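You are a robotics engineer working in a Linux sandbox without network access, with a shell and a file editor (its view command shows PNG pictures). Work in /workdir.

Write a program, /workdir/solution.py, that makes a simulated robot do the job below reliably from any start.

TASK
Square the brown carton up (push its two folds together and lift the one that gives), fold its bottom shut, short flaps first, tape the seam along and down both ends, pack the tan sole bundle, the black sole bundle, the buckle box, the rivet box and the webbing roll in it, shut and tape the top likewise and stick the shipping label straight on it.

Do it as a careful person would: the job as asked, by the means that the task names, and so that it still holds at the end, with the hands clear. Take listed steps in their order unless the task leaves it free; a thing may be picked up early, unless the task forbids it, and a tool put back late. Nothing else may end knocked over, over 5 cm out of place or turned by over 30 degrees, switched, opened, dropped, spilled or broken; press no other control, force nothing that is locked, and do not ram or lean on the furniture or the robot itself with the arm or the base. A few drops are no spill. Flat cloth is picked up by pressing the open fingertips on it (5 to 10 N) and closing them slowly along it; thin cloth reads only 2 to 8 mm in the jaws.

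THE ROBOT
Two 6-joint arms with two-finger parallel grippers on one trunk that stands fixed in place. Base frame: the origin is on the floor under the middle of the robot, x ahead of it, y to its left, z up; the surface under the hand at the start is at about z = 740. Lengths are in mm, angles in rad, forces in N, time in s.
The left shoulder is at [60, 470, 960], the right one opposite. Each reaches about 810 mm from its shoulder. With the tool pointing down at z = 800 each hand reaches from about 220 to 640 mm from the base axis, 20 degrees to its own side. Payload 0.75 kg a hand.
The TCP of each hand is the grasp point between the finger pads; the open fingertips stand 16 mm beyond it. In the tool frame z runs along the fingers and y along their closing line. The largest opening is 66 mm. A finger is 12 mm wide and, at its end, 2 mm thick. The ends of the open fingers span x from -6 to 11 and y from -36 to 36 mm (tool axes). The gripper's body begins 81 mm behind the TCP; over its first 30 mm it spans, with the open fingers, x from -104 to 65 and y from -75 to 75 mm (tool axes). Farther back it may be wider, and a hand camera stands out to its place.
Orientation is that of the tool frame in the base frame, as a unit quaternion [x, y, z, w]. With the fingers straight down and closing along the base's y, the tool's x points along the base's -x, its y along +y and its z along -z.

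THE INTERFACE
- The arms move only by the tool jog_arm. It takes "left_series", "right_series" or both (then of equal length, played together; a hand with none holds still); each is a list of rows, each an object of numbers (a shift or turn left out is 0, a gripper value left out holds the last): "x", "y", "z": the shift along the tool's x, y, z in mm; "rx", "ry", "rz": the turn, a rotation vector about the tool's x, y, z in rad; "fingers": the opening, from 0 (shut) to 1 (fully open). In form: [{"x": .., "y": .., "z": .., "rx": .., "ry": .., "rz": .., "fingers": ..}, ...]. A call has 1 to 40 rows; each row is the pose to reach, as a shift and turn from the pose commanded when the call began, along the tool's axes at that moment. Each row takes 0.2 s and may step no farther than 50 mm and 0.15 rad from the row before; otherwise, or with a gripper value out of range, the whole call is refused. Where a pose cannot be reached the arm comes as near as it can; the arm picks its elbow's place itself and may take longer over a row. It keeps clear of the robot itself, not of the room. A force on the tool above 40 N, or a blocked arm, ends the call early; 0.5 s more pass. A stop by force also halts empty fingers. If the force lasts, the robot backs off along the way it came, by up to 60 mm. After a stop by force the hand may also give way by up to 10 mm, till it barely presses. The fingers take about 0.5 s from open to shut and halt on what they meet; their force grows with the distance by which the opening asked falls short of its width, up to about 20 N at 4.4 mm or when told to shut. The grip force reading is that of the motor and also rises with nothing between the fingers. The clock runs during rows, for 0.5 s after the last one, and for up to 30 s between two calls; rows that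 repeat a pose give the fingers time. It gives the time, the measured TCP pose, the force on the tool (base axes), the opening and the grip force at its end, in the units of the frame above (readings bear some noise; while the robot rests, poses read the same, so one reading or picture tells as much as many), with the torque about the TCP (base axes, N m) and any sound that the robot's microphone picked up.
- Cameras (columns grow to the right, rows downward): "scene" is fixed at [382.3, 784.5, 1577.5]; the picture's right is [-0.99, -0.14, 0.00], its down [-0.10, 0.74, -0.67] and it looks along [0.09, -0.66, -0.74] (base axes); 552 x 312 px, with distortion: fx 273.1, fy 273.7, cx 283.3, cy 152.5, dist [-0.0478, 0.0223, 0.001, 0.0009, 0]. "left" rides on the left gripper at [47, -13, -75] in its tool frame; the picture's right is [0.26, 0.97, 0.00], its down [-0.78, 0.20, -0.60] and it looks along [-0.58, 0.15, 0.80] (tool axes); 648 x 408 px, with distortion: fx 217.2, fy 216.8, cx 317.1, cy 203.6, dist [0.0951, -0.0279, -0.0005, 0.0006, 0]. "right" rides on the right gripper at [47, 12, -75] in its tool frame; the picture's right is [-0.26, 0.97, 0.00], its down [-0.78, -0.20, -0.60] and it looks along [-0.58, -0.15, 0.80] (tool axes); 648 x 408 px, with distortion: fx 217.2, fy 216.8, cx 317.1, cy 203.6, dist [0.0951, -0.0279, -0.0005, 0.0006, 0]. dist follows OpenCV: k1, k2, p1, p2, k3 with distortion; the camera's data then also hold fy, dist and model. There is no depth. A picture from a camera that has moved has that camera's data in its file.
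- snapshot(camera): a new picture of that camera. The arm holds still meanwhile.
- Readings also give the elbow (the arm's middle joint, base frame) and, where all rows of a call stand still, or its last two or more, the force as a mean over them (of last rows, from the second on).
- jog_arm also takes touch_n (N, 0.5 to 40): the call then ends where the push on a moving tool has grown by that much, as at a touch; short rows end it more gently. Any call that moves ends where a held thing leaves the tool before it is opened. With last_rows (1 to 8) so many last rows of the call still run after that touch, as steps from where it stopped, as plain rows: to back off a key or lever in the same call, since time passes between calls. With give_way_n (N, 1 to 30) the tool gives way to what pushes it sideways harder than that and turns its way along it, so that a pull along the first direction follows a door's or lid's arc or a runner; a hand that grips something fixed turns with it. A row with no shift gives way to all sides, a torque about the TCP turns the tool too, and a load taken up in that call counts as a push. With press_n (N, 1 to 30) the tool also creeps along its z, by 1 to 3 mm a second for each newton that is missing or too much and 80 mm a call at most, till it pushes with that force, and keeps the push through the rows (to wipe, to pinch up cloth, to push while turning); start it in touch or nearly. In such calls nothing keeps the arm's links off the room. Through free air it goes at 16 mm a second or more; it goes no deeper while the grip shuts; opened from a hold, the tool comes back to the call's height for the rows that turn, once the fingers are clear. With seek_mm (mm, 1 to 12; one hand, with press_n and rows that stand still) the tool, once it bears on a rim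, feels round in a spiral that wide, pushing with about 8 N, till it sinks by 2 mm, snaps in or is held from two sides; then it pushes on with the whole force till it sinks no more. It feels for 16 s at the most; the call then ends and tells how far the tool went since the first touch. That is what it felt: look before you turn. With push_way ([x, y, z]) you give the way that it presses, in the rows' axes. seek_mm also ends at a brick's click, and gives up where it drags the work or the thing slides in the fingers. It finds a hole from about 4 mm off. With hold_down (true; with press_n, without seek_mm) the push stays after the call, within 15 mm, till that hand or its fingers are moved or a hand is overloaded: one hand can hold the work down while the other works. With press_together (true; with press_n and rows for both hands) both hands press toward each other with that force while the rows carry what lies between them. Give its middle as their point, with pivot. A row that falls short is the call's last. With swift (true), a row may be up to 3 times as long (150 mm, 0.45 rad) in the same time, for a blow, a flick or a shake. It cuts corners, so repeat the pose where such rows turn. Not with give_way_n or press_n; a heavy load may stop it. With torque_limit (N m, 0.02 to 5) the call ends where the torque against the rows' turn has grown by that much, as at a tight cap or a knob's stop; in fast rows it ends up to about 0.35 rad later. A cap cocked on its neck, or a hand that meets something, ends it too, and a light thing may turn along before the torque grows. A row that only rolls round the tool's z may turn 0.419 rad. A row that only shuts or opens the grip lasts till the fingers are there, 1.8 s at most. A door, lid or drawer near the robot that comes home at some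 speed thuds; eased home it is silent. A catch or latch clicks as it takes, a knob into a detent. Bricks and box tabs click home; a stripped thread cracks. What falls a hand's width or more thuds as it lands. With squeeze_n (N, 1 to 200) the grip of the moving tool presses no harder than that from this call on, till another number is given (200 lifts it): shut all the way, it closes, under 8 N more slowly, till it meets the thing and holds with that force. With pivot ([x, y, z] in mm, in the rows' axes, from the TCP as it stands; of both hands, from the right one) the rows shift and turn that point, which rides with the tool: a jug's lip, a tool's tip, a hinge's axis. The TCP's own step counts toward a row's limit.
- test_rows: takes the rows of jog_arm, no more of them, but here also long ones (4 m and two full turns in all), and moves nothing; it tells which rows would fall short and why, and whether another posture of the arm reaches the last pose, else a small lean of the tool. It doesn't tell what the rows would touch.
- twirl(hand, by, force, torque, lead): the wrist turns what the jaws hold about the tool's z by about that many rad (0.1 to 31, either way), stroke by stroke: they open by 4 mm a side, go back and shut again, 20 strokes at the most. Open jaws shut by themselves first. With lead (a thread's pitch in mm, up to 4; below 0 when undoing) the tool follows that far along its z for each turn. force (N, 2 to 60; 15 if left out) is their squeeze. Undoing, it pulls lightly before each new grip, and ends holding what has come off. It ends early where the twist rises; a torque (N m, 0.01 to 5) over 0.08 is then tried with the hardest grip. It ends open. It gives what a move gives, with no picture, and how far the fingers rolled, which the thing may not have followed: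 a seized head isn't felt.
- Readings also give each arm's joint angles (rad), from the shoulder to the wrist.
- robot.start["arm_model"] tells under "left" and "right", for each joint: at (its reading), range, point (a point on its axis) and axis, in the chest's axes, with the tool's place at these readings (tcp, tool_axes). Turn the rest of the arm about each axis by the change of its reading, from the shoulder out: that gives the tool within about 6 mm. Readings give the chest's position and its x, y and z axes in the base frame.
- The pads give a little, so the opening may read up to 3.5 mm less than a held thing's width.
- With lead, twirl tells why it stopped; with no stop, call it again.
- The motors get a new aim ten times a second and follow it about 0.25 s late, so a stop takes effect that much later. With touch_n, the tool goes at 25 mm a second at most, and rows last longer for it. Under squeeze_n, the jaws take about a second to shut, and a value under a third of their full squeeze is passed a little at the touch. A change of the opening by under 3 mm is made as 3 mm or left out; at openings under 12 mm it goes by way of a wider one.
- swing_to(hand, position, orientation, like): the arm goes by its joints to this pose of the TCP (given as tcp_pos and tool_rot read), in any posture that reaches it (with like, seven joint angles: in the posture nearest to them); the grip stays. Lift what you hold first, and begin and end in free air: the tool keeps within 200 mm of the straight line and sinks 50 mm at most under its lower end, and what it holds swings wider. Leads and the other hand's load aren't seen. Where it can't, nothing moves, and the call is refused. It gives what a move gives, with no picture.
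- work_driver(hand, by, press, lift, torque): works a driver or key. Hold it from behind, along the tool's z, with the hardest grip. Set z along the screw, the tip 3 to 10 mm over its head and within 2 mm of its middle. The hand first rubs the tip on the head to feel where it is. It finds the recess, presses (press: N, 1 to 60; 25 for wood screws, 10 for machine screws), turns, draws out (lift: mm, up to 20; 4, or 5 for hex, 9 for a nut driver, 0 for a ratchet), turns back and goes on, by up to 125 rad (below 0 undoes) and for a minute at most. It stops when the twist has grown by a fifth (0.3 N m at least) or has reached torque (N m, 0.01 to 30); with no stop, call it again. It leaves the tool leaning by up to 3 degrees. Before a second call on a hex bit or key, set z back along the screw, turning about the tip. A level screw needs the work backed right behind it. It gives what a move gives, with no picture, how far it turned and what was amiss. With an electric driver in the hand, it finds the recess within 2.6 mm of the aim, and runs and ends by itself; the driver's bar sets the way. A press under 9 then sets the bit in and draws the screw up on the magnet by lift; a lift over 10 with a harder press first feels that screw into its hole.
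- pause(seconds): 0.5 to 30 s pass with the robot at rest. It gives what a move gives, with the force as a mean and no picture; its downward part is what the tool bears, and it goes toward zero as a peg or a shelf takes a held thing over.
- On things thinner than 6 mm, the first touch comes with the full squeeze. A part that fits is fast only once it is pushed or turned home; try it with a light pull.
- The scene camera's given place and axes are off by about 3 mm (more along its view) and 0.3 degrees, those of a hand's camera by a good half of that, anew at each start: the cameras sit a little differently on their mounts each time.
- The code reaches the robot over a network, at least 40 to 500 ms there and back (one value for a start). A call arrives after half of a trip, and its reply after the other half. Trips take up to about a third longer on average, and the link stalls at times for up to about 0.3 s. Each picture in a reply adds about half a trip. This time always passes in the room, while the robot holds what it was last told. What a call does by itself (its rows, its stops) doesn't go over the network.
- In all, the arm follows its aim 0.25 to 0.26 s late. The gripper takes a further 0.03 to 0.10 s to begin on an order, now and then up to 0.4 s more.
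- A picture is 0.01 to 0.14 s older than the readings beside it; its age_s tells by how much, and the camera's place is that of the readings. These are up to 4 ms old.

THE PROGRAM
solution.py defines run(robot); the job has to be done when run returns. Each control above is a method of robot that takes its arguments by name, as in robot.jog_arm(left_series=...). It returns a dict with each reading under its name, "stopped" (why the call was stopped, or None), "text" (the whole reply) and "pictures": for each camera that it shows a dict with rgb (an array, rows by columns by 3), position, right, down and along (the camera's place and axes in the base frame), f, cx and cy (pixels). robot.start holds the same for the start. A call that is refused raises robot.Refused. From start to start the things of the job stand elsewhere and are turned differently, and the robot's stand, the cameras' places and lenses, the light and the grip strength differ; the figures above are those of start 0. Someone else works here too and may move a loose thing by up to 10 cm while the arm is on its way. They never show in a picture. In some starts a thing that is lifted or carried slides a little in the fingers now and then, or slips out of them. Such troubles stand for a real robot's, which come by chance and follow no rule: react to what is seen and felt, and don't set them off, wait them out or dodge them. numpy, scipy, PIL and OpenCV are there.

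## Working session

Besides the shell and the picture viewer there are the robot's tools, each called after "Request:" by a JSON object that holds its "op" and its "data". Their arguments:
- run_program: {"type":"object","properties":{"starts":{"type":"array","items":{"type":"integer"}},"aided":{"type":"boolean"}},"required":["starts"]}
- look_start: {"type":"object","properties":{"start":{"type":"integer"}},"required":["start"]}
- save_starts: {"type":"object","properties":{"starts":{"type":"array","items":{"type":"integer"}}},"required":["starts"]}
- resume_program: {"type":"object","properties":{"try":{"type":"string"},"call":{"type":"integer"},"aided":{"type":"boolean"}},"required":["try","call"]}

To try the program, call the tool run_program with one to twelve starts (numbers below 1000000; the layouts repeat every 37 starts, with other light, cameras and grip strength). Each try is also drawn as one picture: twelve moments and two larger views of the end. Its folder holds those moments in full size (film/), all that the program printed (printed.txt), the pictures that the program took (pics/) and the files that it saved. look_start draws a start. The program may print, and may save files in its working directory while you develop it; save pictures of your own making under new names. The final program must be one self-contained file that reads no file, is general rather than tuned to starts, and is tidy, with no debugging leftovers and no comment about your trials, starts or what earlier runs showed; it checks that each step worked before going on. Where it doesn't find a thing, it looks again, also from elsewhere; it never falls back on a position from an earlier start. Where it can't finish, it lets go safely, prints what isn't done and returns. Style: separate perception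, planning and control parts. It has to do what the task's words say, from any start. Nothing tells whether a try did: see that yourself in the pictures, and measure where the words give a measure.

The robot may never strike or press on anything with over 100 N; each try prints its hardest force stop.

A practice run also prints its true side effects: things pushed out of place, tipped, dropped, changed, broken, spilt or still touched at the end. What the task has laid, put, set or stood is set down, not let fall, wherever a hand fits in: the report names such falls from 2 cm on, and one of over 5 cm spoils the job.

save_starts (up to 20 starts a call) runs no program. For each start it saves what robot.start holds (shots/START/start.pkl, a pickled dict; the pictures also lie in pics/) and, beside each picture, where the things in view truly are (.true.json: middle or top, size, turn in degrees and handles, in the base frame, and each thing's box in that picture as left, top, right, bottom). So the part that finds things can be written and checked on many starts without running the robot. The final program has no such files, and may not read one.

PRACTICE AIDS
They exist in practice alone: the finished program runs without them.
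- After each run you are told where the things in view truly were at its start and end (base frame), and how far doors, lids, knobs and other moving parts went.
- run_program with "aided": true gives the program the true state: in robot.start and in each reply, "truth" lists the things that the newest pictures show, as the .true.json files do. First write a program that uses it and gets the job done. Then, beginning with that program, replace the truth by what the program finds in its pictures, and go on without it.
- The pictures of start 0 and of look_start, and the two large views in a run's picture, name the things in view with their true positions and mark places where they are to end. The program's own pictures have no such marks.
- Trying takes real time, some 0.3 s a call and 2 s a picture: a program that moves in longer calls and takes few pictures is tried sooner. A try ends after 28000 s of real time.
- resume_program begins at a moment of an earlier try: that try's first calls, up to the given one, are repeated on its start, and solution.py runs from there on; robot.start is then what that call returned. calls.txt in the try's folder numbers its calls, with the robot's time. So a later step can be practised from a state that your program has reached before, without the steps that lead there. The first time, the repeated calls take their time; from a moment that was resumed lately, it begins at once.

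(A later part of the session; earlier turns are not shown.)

Request:
{"op": "run_program", "data": {"starts": [42,59,65,62,56,67], "aided": true}}

```text
start 42: the program ran to its end; ended at 1666 s after 839 calls; force stops 0; side effects: none; picture: runs/081_start42/film.png
truly, at the start (base frame, mm): tan sole bundle middle [433.0, -285.0, 768.0], turned -100.0 degrees; brown carton inside top [401.0, 59.0, 823.0], turned -106.0 degrees; black sole bundle middle [412.0, -373.0, 768.0], turned -100.0 degrees; buckle box middle [585.0, -313.0, 767.0], turned -107.0 degrees; rivet box middle [567.0, -389.0, 765.0], turned -107.0 degrees; webbing roll middle [534.0, -466.0, 761.0], turned -103.0 degrees; shipping label middle [525.0, 410.0, 824.0], turned -90.0 degrees; brown carton left bottom flap middle [368.0, 100.0, 748.0], turned to 0.0 degrees (shut 90.0, open 0.0); brown carton front bottom flap middle [356.0, 72.0, 742.0], turned to 0.0 degrees (shut 90.0, open 0.0); brown carton left wall middle [452.0, 76.0, 748.0], turned to 2.0 degrees (shut 90.0, open 0.0); brown carton right wall middle [391.0, -136.0, 745.0], turned to 2.0 degrees (shut 90.0, open 0.0); brown carton back wall middle [399.0, -107.0, 751.0], turned to 178.0 degrees (shut 90.0, open 0.0); brown carton right top flap middle [475.0, -160.0, 745.0], turned to -0.0 degrees (shut 90.0, open 0.0); sample board middle [479.0, -373.0, 744.0], turned -103.0 degrees; brown carton back bottom flap middle [312.0, -81.0, 751.0], turned to 0.0 degrees (shut 90.0, open 0.0); brown carton back top flap middle [487.0, -132.0, 751.0], turned to 0.0 degrees (shut 90.0, open 0.0)
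truly, at the end (base frame, mm): brown carton middle [465.0, -68.0, 792.0], turned -123.0 degrees; tan sole bundle middle [432.0, 32.0, 767.0], turned -119.0 degrees; black sole bundle middle [364.0, -76.0, 767.0], turned -130.0 degrees; webbing roll middle [413.0, -35.0, 792.0], turned -137.0 degrees; shipping label middle [525.0, 410.0, 824.0], turned -90.0 degrees; red tape gun middle [465.0, 267.0, 778.0], turned 2.0 degrees; tape and label board middle [460.0, 335.0, 744.0], turned -90.0 degrees; sample board middle [479.0, -373.0, 744.0], turned -103.0 degrees; label feeder middle [551.0, 410.0, 786.0], turned -90.0 degrees; brown carton right top flap middle [357.0, -83.0, 843.0], turned to 84.5 degrees (shut 90.0, open 0.0); brown carton right wall middle [335.0, -118.0, 793.0], turned to 89.1 degrees (shut 90.0, open 0.0); brown carton front top flap middle [445.0, -55.0, 876.0], turned to 35.7 degrees (shut 90.0, open 0.0); brown carton back top flap middle [332.0, 16.0, 884.0], turned to 8.8 degrees (shut 90.0, open 0.0); brown carton left top flap middle [436.0, 35.0, 842.0], turned to 86.8 degrees (shut 90.0, open 0.0); brown carton left wall middle [457.0, 70.0, 793.0], turned to 89.1 degrees (shut 90.0, open 0.0)
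truly, parts that move: brown carton left bottom flap turns from 90 (shut) to 0 (open) degrees: 0 at the start, 0 to 131.9 on the way, 89.7 at the end; brown carton front bottom flap turns from 90 (shut) to 0 (open) degrees: 0 at the start, -1.5 to 90.3 on the way, 89.8 at the end; brown carton left wall turns from 90 (shut) to 0 (open) degrees: 2 at the start, 2 to 135 on the way, 89.1 at the end; brown carton right wall turns from 90 (shut) to 0 (open) degrees: 2 at the start, 2 to 94.6 on the way, 89.1 at the end; brown carton back wall turns from 90 (shut) to 0 (open) degrees: 178 at the start, 45 to 178 on the way, 90.9 at the end; brown carton right top flap turns from 90 (shut) to 0 (open) degrees: -0 at the start, -0 to 136 on the way, 84.5 at the end; brown carton back bottom flap turns from 90 (shut) to 0 (open) degrees: 0 at the start, -5.5 to 90.3 on the way, 89.8 at the end; brown carton back top flap turns from 90 (shut) to 0 (open) degrees: 0 at the start, -75.3 to 41 on the way, 8.8 at the end
Not done: the tape seems to leave a part of a seam bare
701 Trouble: a long flap has sprung back
744 Trouble: a long flap has sprung back
787 Trouble: a long flap has sprung back
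832 Trouble: a long flap has sprung back
837 GAVE UP shutting the top

start 59: the program ran to its end; ended at 1174 s after 768 calls; force stops 0; side effects: none; picture: runs/081_start59/film.png
truly, at the start (base frame, mm): tan sole bundle middle [381.0, -439.0, 768.0], turned -4.0 degrees; brown carton inside top [439.0, 65.0, 823.0], turned -96.0 degrees; black sole bundle middle [470.0, -449.0, 768.0], turned -4.0 degrees; buckle box middle [391.0, -284.0, 767.0], turned -11.0 degrees; rivet box middle [469.0, -293.0, 765.0], turned -11.0 degrees; webbing roll middle [549.0, -317.0, 761.0], turned -7.0 degrees; shipping label middle [575.0, 410.0, 824.0], turned -90.0 degrees; brown carton back bottom flap middle [375.0, -89.0, 751.0], turned to 0.0 degrees (shut 90.0, open 0.0); brown carton back wall middle [466.0, -99.0, 751.0], turned to 178.0 degrees (shut 90.0, open 0.0); brown carton back top flap middle [557.0, -109.0, 751.0], turned to 0.0 degrees (shut 90.0, open 0.0); sample board middle [463.0, -383.0, 744.0], turned -7.0 degrees; brown carton left bottom flap middle [400.0, 100.0, 748.0], turned to 0.0 degrees (shut 90.0, open 0.0); brown carton front bottom flap middle [393.0, 70.0, 742.0], turned to 0.0 degrees (shut 90.0, open 0.0); brown carton left wall middle [487.0, 90.0, 748.0], turned to 2.0 degrees (shut 90.0, open 0.0); brown carton front top flap middle [574.0, 50.0, 742.0], turned to 0.0 degrees (shut 90.0, open 0.0); brown carton left top flap middle [574.0, 81.0, 748.0], turned to 0.0 degrees (shut 90.0, open 0.0)
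truly, at the end (base frame, mm): brown carton middle [465.0, -76.0, 792.0], turned -124.0 degrees; tan sole bundle middle [427.0, 18.0, 766.0], turned -120.0 degrees; black sole bundle middle [366.0, -80.0, 766.0], turned -126.0 degrees; webbing roll middle [414.0, -47.0, 805.0], turned -39.0 degrees; shipping label middle [575.0, 410.0, 824.0], turned -90.0 degrees; sample board middle [463.0, -383.0, 744.0], turned -7.0 degrees; brown carton right top flap middle [357.0, -91.0, 843.0], turned to 85.1 degrees (shut 90.0, open 0.0); brown carton right wall middle [335.0, -125.0, 793.0], turned to 89.4 degrees (shut 90.0, open 0.0); tape and label board middle [510.0, 335.0, 744.0], turned -90.0 degrees; red tape gun middle [509.0, 263.0, 778.0], turned 0.0 degrees; brown carton front top flap middle [445.0, -63.0, 876.0], turned to 36.5 degrees (shut 90.0, open 0.0); label feeder middle [601.0, 410.0, 786.0], turned -90.0 degrees; brown carton back top flap middle [333.0, 10.0, 883.0], turned to 8.7 degrees (shut 90.0, open 0.0); brown carton left top flap middle [436.0, 28.0, 842.0], turned to 86.4 degrees (shut 90.0, open 0.0); brown carton left wall middle [458.0, 62.0, 793.0], turned to 89.4 degrees (shut 90.0, open 0.0)
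truly, parts that move: brown carton back bottom flap turns from 90 (shut) to 0 (open) degrees: 0 at the start, -5.2 to 90.3 on the way, 89.9 at the end; brown carton back wall turns from 90 (shut) to 0 (open) degrees: 178 at the start, 45 to 178 on the way, 90.6 at the end; brown carton back top flap turns from 90 (shut) to 0 (open) degrees: 0 at the start, -72.8 to 40 on the way, 8.7 at the end; brown carton left bottom flap turns from 90 (shut) to 0 (open) degrees: 0 at the start, 0 to 135 on the way, 89.7 at the end; brown carton front bottom flap turns from 90 (shut) to 0 (open) degrees: 0 at the start, -1 to 90.3 on the way, 89.9 at the end; brown carton left wall turns from 90 (shut) to 0 (open) degrees: 2 at the start, 2 to 135 on the way, 89.4 at the end; brown carton front top flap turns from 90 (shut) to 0 (open) degrees: 0 at the start, -75.3 to 69.3 on the way, 36.5 at the end; brown carton left top flap turns from 90 (shut) to 0 (open) degrees: 0 at the start, 0 to 135.3 on the way, 86.4 at the end
625 Trouble: a long flap has sprung back
670 Trouble: a long flap has sprung back
715 Trouble: a long flap has sprung back
761 Trouble: a long flap has sprung back
766 GAVE UP shutting the top

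start 65: the program ran to its end; ended at 111 s after 71 calls; force stops 0; side effects: none; picture: runs/081_start65/film.png
truly, at the start (base frame, mm): brown carton middle [440.0, 150.0, 742.0], turned -90.0 degrees; tan sole bundle middle [426.0, -172.0, 768.0], turned -84.0 degrees; brown carton inside top [395.0, 150.0, 823.0], turned -90.0 degrees; black sole bundle middle [431.0, -262.0, 768.0], turned -84.0 degrees; buckle box middle [581.0, -157.0, 767.0], turned -91.0 degrees; rivet box middle [585.0, -234.0, 765.0], turned -91.0 degrees; webbing roll middle [574.0, -318.0, 761.0], turned -87.0 degrees; shipping label middle [517.0, 510.0, 824.0], turned -86.0 degrees; brown carton left bottom flap middle [353.0, 180.0, 748.0], turned to 0.0 degrees (shut 90.0, open 0.0); brown carton front bottom flap middle [349.0, 150.0, 742.0], turned to 0.0 degrees (shut 90.0, open 0.0); brown carton left wall middle [440.0, 180.0, 748.0], turned to 2.0 degrees (shut 90.0, open 0.0); brown carton back bottom flap middle [349.0, -10.0, 751.0], turned to 0.0 degrees (shut 90.0, open 0.0); brown carton back wall middle [440.0, -10.0, 751.0], turned to 178.0 degrees (shut 90.0, open 0.0); brown carton left top flap middle [527.0, 180.0, 748.0], turned to 0.0 degrees (shut 90.0, open 0.0); brown carton front top flap middle [531.0, 150.0, 742.0], turned to 0.0 degrees (shut 90.0, open 0.0); brown carton back top flap middle [531.0, -10.0, 751.0], turned to 0.0 degrees (shut 90.0, open 0.0)
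truly, at the end (base frame, mm): brown carton middle [440.0, 150.0, 742.0], turned -90.0 degrees; tan sole bundle middle [426.0, -172.0, 768.0], turned -84.0 degrees; brown carton inside top [395.0, 150.0, 823.0], turned -90.0 degrees; black sole bundle middle [431.0, -262.0, 768.0], turned -84.0 degrees; buckle box middle [581.0, -157.0, 767.0], turned -91.0 degrees; webbing roll middle [574.0, -318.0, 761.0], turned -87.0 degrees; shipping label middle [517.0, 510.0, 824.0], turned -86.0 degrees; red tape gun middle [455.0, 356.0, 778.0], turned 4.0 degrees; tape and label board middle [457.0, 431.0, 744.0], turned -86.0 degrees; brown carton left bottom flap middle [353.0, 180.0, 748.0], turned to 0.0 degrees (shut 90.0, open 0.0); label feeder middle [543.0, 512.0, 786.0], turned -86.0 degrees; sample board middle [495.0, -244.0, 744.0], turned -87.0 degrees; brown carton left wall middle [440.0, 180.0, 748.0], turned to 2.0 degrees (shut 90.0, open 0.0); brown carton front bottom flap middle [349.0, 150.0, 742.0], turned to 0.0 degrees (shut 90.0, open 0.0); brown carton left top flap middle [527.0, 180.0, 748.0], turned to 0.0 degrees (shut 90.0, open 0.0); brown carton front top flap middle [531.0, 150.0, 742.0], turned to 0.0 degrees (shut 90.0, open 0.0)
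truly, parts that move: brown carton left bottom flap turns from 90 (shut) to 0 (open) degrees: 0 at the start, 0 to 0 on the way, 0 at the end; brown carton front bottom flap turns from 90 (shut) to 0 (open) degrees: 0 at the start, 0 to 0 on the way, 0 at the end; brown carton left wall turns from 90 (shut) to 0 (open) degrees: 2 at the start, 2 to 2 on the way, 2 at the end; brown carton back bottom flap turns from 90 (shut) to 0 (open) degrees: 0 at the start, 0 to 0 on the way, 0 at the end; brown carton back wall turns from 90 (shut) to 0 (open) degrees: 178 at the start, 178 to 178 on the way, 178 at the end; brown carton left top flap turns from 90 (shut) to 0 (open) degrees: 0 at the start, 0 to 0 on the way, 0 at the end; brown carton front top flap turns from 90 (shut) to 0 (open) degrees: 0 at the start, 0 to 0 on the way, 0 at the end; brown carton back top flap turns from 90 (shut) to 0 (open) degrees: 0 at the start, 0 to 0 on the way, 0 at the end
34 Trouble: there is no room for the carton on the table
44 Trouble: there is no room for the carton on the table
54 Trouble: there is no room for the carton on the table
64 Trouble: there is no room for the carton on the table
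69 GAVE UP squaring the carton up

start 62: the program ran to its end; ended at 1673 s after 842 calls; force stops 0; side effects: none; picture: runs/081_start62/film.png
truly, at the start (base frame, mm): brown carton middle [426.0, 95.0, 742.0], turned -74.0 degrees; tan sole bundle middle [393.0, -244.0, 768.0], turned -83.0 degrees; brown carton inside top [383.0, 83.0, 823.0], turned -74.0 degrees; black sole bundle middle [400.0, -334.0, 768.0], turned -83.0 degrees; buckle box middle [547.0, -224.0, 767.0], turned -90.0 degrees; rivet box middle [553.0, -302.0, 765.0], turned -90.0 degrees; webbing roll middle [544.0, -386.0, 761.0], turned -86.0 degrees; shipping label middle [521.0, 457.0, 824.0], turned -91.0 degrees; brown carton left bottom flap middle [334.0, 101.0, 748.0], turned to 0.0 degrees (shut 90.0, open 0.0); brown carton left wall middle [418.0, 124.0, 748.0], turned to 2.0 degrees (shut 90.0, open 0.0); brown carton front bottom flap middle [338.0, 71.0, 742.0], turned to 0.0 degrees (shut 90.0, open 0.0); brown carton left top flap middle [502.0, 148.0, 748.0], turned to 0.0 degrees (shut 90.0, open 0.0); brown carton back bottom flap middle [381.0, -83.0, 751.0], turned to 0.0 degrees (shut 90.0, open 0.0); red tape gun middle [446.0, 309.0, 778.0], turned -1.0 degrees; brown carton front top flap middle [514.0, 120.0, 742.0], turned to 0.0 degrees (shut 90.0, open 0.0); brown carton back wall middle [469.0, -59.0, 751.0], turned to 178.0 degrees (shut 90.0, open 0.0)
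truly, at the end (base frame, mm): brown carton middle [470.0, -75.0, 792.0], turned -122.0 degrees; tan sole bundle middle [434.0, 27.0, 767.0], turned -118.0 degrees; black sole bundle middle [367.0, -84.0, 767.0], turned -127.0 degrees; shipping label middle [521.0, 457.0, 824.0], turned -91.0 degrees; red tape gun middle [447.0, 313.0, 778.0], turned -1.0 degrees; tape and label board middle [454.0, 384.0, 744.0], turned -91.0 degrees; sample board middle [463.0, -314.0, 744.0], turned -86.0 degrees; label feeder middle [547.0, 457.0, 786.0], turned -91.0 degrees; brown carton right top flap middle [361.0, -93.0, 843.0], turned to 84.5 degrees (shut 90.0, open 0.0); brown carton right wall middle [340.0, -127.0, 793.0], turned to 89.0 degrees (shut 90.0, open 0.0); brown carton front top flap middle [450.0, -63.0, 876.0], turned to 36.2 degrees (shut 90.0, open 0.0); brown carton back top flap middle [334.0, 8.0, 884.0], turned to 6.3 degrees (shut 90.0, open 0.0); brown carton left top flap middle [439.0, 27.0, 841.0], turned to 87.0 degrees (shut 90.0, open 0.0); brown carton left wall middle [460.0, 62.0, 793.0], turned to 89.0 degrees (shut 90.0, open 0.0)
truly, parts that move: brown carton left bottom flap turns from 90 (shut) to 0 (open) degrees: 0 at the start, -0.5 to 131.6 on the way, 89.8 at the end; brown carton left wall turns from 90 (shut) to 0 (open) degrees: 2 at the start, 2 to 135 on the way, 89 at the end; brown carton front bottom flap turns from 90 (shut) to 0 (open) degrees: 0 at the start, -0.1 to 90.3 on the way, 89.9 at the end; brown carton left top flap turns from 90 (shut) to 0 (open) degrees: 0 at the start, 0 to 136.3 on the way, 87 at the end; brown carton back bottom flap turns from 90 (shut) to 0 (open) degrees: 0 at the start, -6.3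 to 90.3 on the way, 89.9 at the end; brown carton front top flap turns from 90 (shut) to 0 (open) degrees: 0 at the start, -76.6 to 69.5 on the way, 36.2 at the end; brown carton back wall turns from 90 (shut) to 0 (open) degrees: 178 at the start, 45 to 178 on the way, 91 at the end; brown carton right bottom flap turns from 90 (shut) to 0 (open) degrees: -0 at the start, -0 to 139.7 on the way, 89.7 at the end
293 Trouble: the left arm cannot reach [ 310. -197. 1059.]
702 Trouble: a long flap has sprung back
747 Trouble: a long flap has sprung back
791 Trouble: a long flap has sprung back
835 Trouble: a long flap has sprung back
840 GAVE UP shutting the top

start 56: the program ran to its end; ended at 127 s after 89 calls; force stops 0; side effects: none; picture: runs/081_start56/film.png
truly, at the start (base frame, mm): brown carton middle [370.0, 4.0, 742.0], turned -91.0 degrees; tan sole bundle middle [345.0, -328.0, 768.0], turned -83.0 degrees; brown carton inside top [325.0, 5.0, 823.0], turned -91.0 degrees; black sole bundle middle [351.0, -418.0, 768.0], turned -83.0 degrees; buckle box middle [499.0, -310.0, 767.0], turned -90.0 degrees; rivet box middle [504.0, -388.0, 765.0], turned -90.0 degrees; webbing roll middle [495.0, -472.0, 761.0], turned -86.0 degrees; shipping label middle [485.0, 354.0, 824.0], turned -91.0 degrees; brown carton left wall middle [370.0, 34.0, 748.0], turned to 2.0 degrees (shut 90.0, open 0.0); brown carton left bottom flap middle [283.0, 35.0, 748.0], turned to 0.0 degrees (shut 90.0, open 0.0); brown carton front bottom flap middle [279.0, 5.0, 742.0], turned to 0.0 degrees (shut 90.0, open 0.0); brown carton left top flap middle [458.0, 33.0, 748.0], turned to 0.0 degrees (shut 90.0, open 0.0); brown carton front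 top flap middle [461.0, 3.0, 742.0], turned to 0.0 degrees (shut 90.0, open 0.0); sample board middle [415.0, -399.0, 744.0], turned -86.0 degrees; brown carton back wall middle [368.0, -156.0, 751.0], turned to 178.0 degrees (shut 90.0, open 0.0); red tape gun middle [411.0, 206.0, 778.0], turned -1.0 degrees
truly, at the end (base frame, mm): brown carton middle [370.0, 4.0, 742.0], turned -91.0 degrees; tan sole bundle middle [345.0, -328.0, 768.0], turned -83.0 degrees; brown carton inside top [325.0, 5.0, 823.0], turned -91.0 degrees; black sole bundle middle [351.0, -418.0, 768.0], turned -83.0 degrees; buckle box middle [499.0, -310.0, 767.0], turned -90.0 degrees; rivet box middle [504.0, -388.0, 765.0], turned -90.0 degrees; webbing roll middle [495.0, -472.0, 761.0], turned -86.0 degrees; shipping label middle [485.0, 354.0, 824.0], turned -91.0 degrees; sample board middle [415.0, -399.0, 744.0], turned -86.0 degrees; label feeder middle [511.0, 354.0, 786.0], turned -91.0 degrees; tape and label board middle [419.0, 281.0, 744.0], turned -91.0 degrees; red tape gun middle [411.0, 206.0, 778.0], turned -1.0 degrees; brown carton right wall middle [368.0, -186.0, 745.0], turned to 2.0 degrees (shut 90.0, open 0.0); brown carton right bottom flap middle [280.0, -185.0, 745.0], turned to -0.0 degrees (shut 90.0, open 0.0); brown carton back wall middle [368.0, -156.0, 751.0], turned to 178.0 degrees (shut 90.0, open 0.0); brown carton back bottom flap middle [277.0, -155.0, 751.0], turned to 0.0 degrees (shut 90.0, open 0.0)
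truly, parts that move: brown carton left wall turns from 90 (shut) to 0 (open) degrees: 2 at the start, 2 to 2 on the way, 2 at the end; brown carton left bottom flap turns from 90 (shut) to 0 (open) degrees: 0 at the start, 0 to 0 on the way, 0 at the end; brown carton front bottom flap turns from 90 (shut) to 0 (open) degrees: 0 at the start, 0 to 0 on the way, 0 at the end; brown carton left top flap turns from 90 (shut) to 0 (open) degrees: 0 at the start, 0 to 0 on the way, 0 at the end; brown carton front top flap turns from 90 (shut) to 0 (open) degrees: 0 at the start, 0 to 0 on the way, 0 at the end; brown carton back wall turns from 90 (shut) to 0 (open) degrees: 178 at the start, 178 to 178 on the way, 178 at the end; brown carton right wall turns from 90 (shut) to 0 (open) degrees: 2 at the start, 2 to 2 on the way, 2 at the end; brown carton right top flap turns from 90 (shut) to 0 (open) degrees: -0 at the start, -0 to -0 on the way, -0 at the end
52 Trouble: there is no room for the carton on the table
62 Trouble: there is no room for the carton on the table
72 Trouble: there is no room for the carton on the table
82 Trouble: there is no room for the carton on the table
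87 GAVE UP squaring the carton up

start 67: the program ran to its end; ended at 1499 s after 953 calls; force stops 0; side effects: buckle box was let fall 2 cm into its place; picture: runs/081_start67/film.png
truly, at the start (base frame, mm): tan sole bundle middle [404.0, -336.0, 768.0], turned -91.0 degrees; brown carton inside top [366.0, 6.0, 823.0], turned -86.0 degrees; black sole bundle middle [398.0, -426.0, 768.0], turned -91.0 degrees; buckle box middle [559.0, -338.0, 767.0], turned -98.0 degrees; rivet box middle [554.0, -416.0, 765.0], turned -98.0 degrees; webbing roll middle [533.0, -498.0, 761.0], turned -94.0 degrees; shipping label middle [525.0, 360.0, 824.0], turned -90.0 degrees; sample board middle [464.0, -415.0, 744.0], turned -94.0 degrees; brown carton left bottom flap middle [321.0, 33.0, 748.0], turned to 0.0 degrees (shut 90.0, open 0.0); brown carton right wall middle [425.0, -181.0, 745.0], turned to 2.0 degrees (shut 90.0, open 0.0); brown carton right bottom flap middle [337.0, -187.0, 745.0], turned to -0.0 degrees (shut 90.0, open 0.0); brown carton front bottom flap middle [320.0, 2.0, 742.0], turned to 0.0 degrees (shut 90.0, open 0.0); brown carton back wall middle [422.0, -151.0, 751.0], turned to 178.0 degrees (shut 90.0, open 0.0); brown carton back bottom flap middle [331.0, -157.0, 751.0], turned to 0.0 degrees (shut 90.0, open 0.0); brown carton left wall middle [409.0, 39.0, 748.0], turned to 2.0 degrees (shut 90.0, open 0.0); brown carton right top flap middle [512.0, -174.0, 745.0], turned to -0.0 degrees (shut 90.0, open 0.0)
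truly, at the end (base frame, mm): brown carton middle [473.0, -97.0, 792.0], turned -122.0 degrees; tan sole bundle middle [441.0, 6.0, 767.0], turned -119.0 degrees; black sole bundle middle [376.0, -101.0, 766.0], turned -123.0 degrees; webbing roll middle [428.0, -60.0, 792.0], turned -129.0 degrees; shipping label middle [525.0, 360.0, 824.0], turned -90.0 degrees; sample board middle [463.0, -415.0, 744.0], turned -94.0 degrees; brown carton right top flap middle [367.0, -114.0, 842.0], turned to 86.1 degrees (shut 90.0, open 0.0); label feeder middle [551.0, 360.0, 786.0], turned -90.0 degrees; tape and label board middle [460.0, 285.0, 744.0], turned -90.0 degrees; brown carton right wall middle [345.0, -148.0, 793.0], turned to 90.3 degrees (shut 90.0, open 0.0); red tape gun middle [456.0, 213.0, 778.0], turned 0.0 degrees; brown carton front top flap middle [453.0, -84.0, 876.0], turned to 35.8 degrees (shut 90.0, open 0.0); brown carton back top flap middle [340.0, -12.0, 884.0], turned to 8.1 degrees (shut 90.0, open 0.0); brown carton left top flap middle [442.0, 7.0, 843.0], turned to 85.2 degrees (shut 90.0, open 0.0)
truly, parts that move: brown carton left bottom flap turns from 90 (shut) to 0 (open) degrees: 0 at the start, 0 to 133.1 on the way, 89.7 at the end; brown carton right wall turns from 90 (shut) to 0 (open) degrees: 2 at the start, 2 to 135 on the way, 90.3 at the end; brown carton right bottom flap turns from 90 (shut) to 0 (open) degrees: -0 at the start, -0 to 139.7 on the way, 89.7 at the end; brown carton front bottom flap turns from 90 (shut) to 0 (open) degrees: 0 at the start, -10.1 to 90.3 on the way, 89.9 at the end; brown carton back wall turns from 90 (shut) to 0 (open) degrees: 178 at the start, 45 to 178 on the way, 89.7 at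 the end; brown carton back bottom flap turns from 90 (shut) to 0 (open) degrees: 0 at the start, -12 to 90.3 on the way, 89.9 at the end; brown carton left wall turns from 90 (shut) to 0 (open) degrees: 2 at the start, 2 to 135 on the way, 90.3 at the end; brown carton right top flap turns from 90 (shut) to 0 (open) degrees: -0 at the start, -0 to 135.8 on the way, 86.1 at the end
329 Trouble: the left arm cannot reach [ 279. -184. 1060.]
805 Trouble: a long flap has sprung back
853 Trouble: a long flap has sprung back
898 Trouble: a long flap has sprung back
946 Trouble: a long flap has sprung back
951 GAVE UP shutting the top
```

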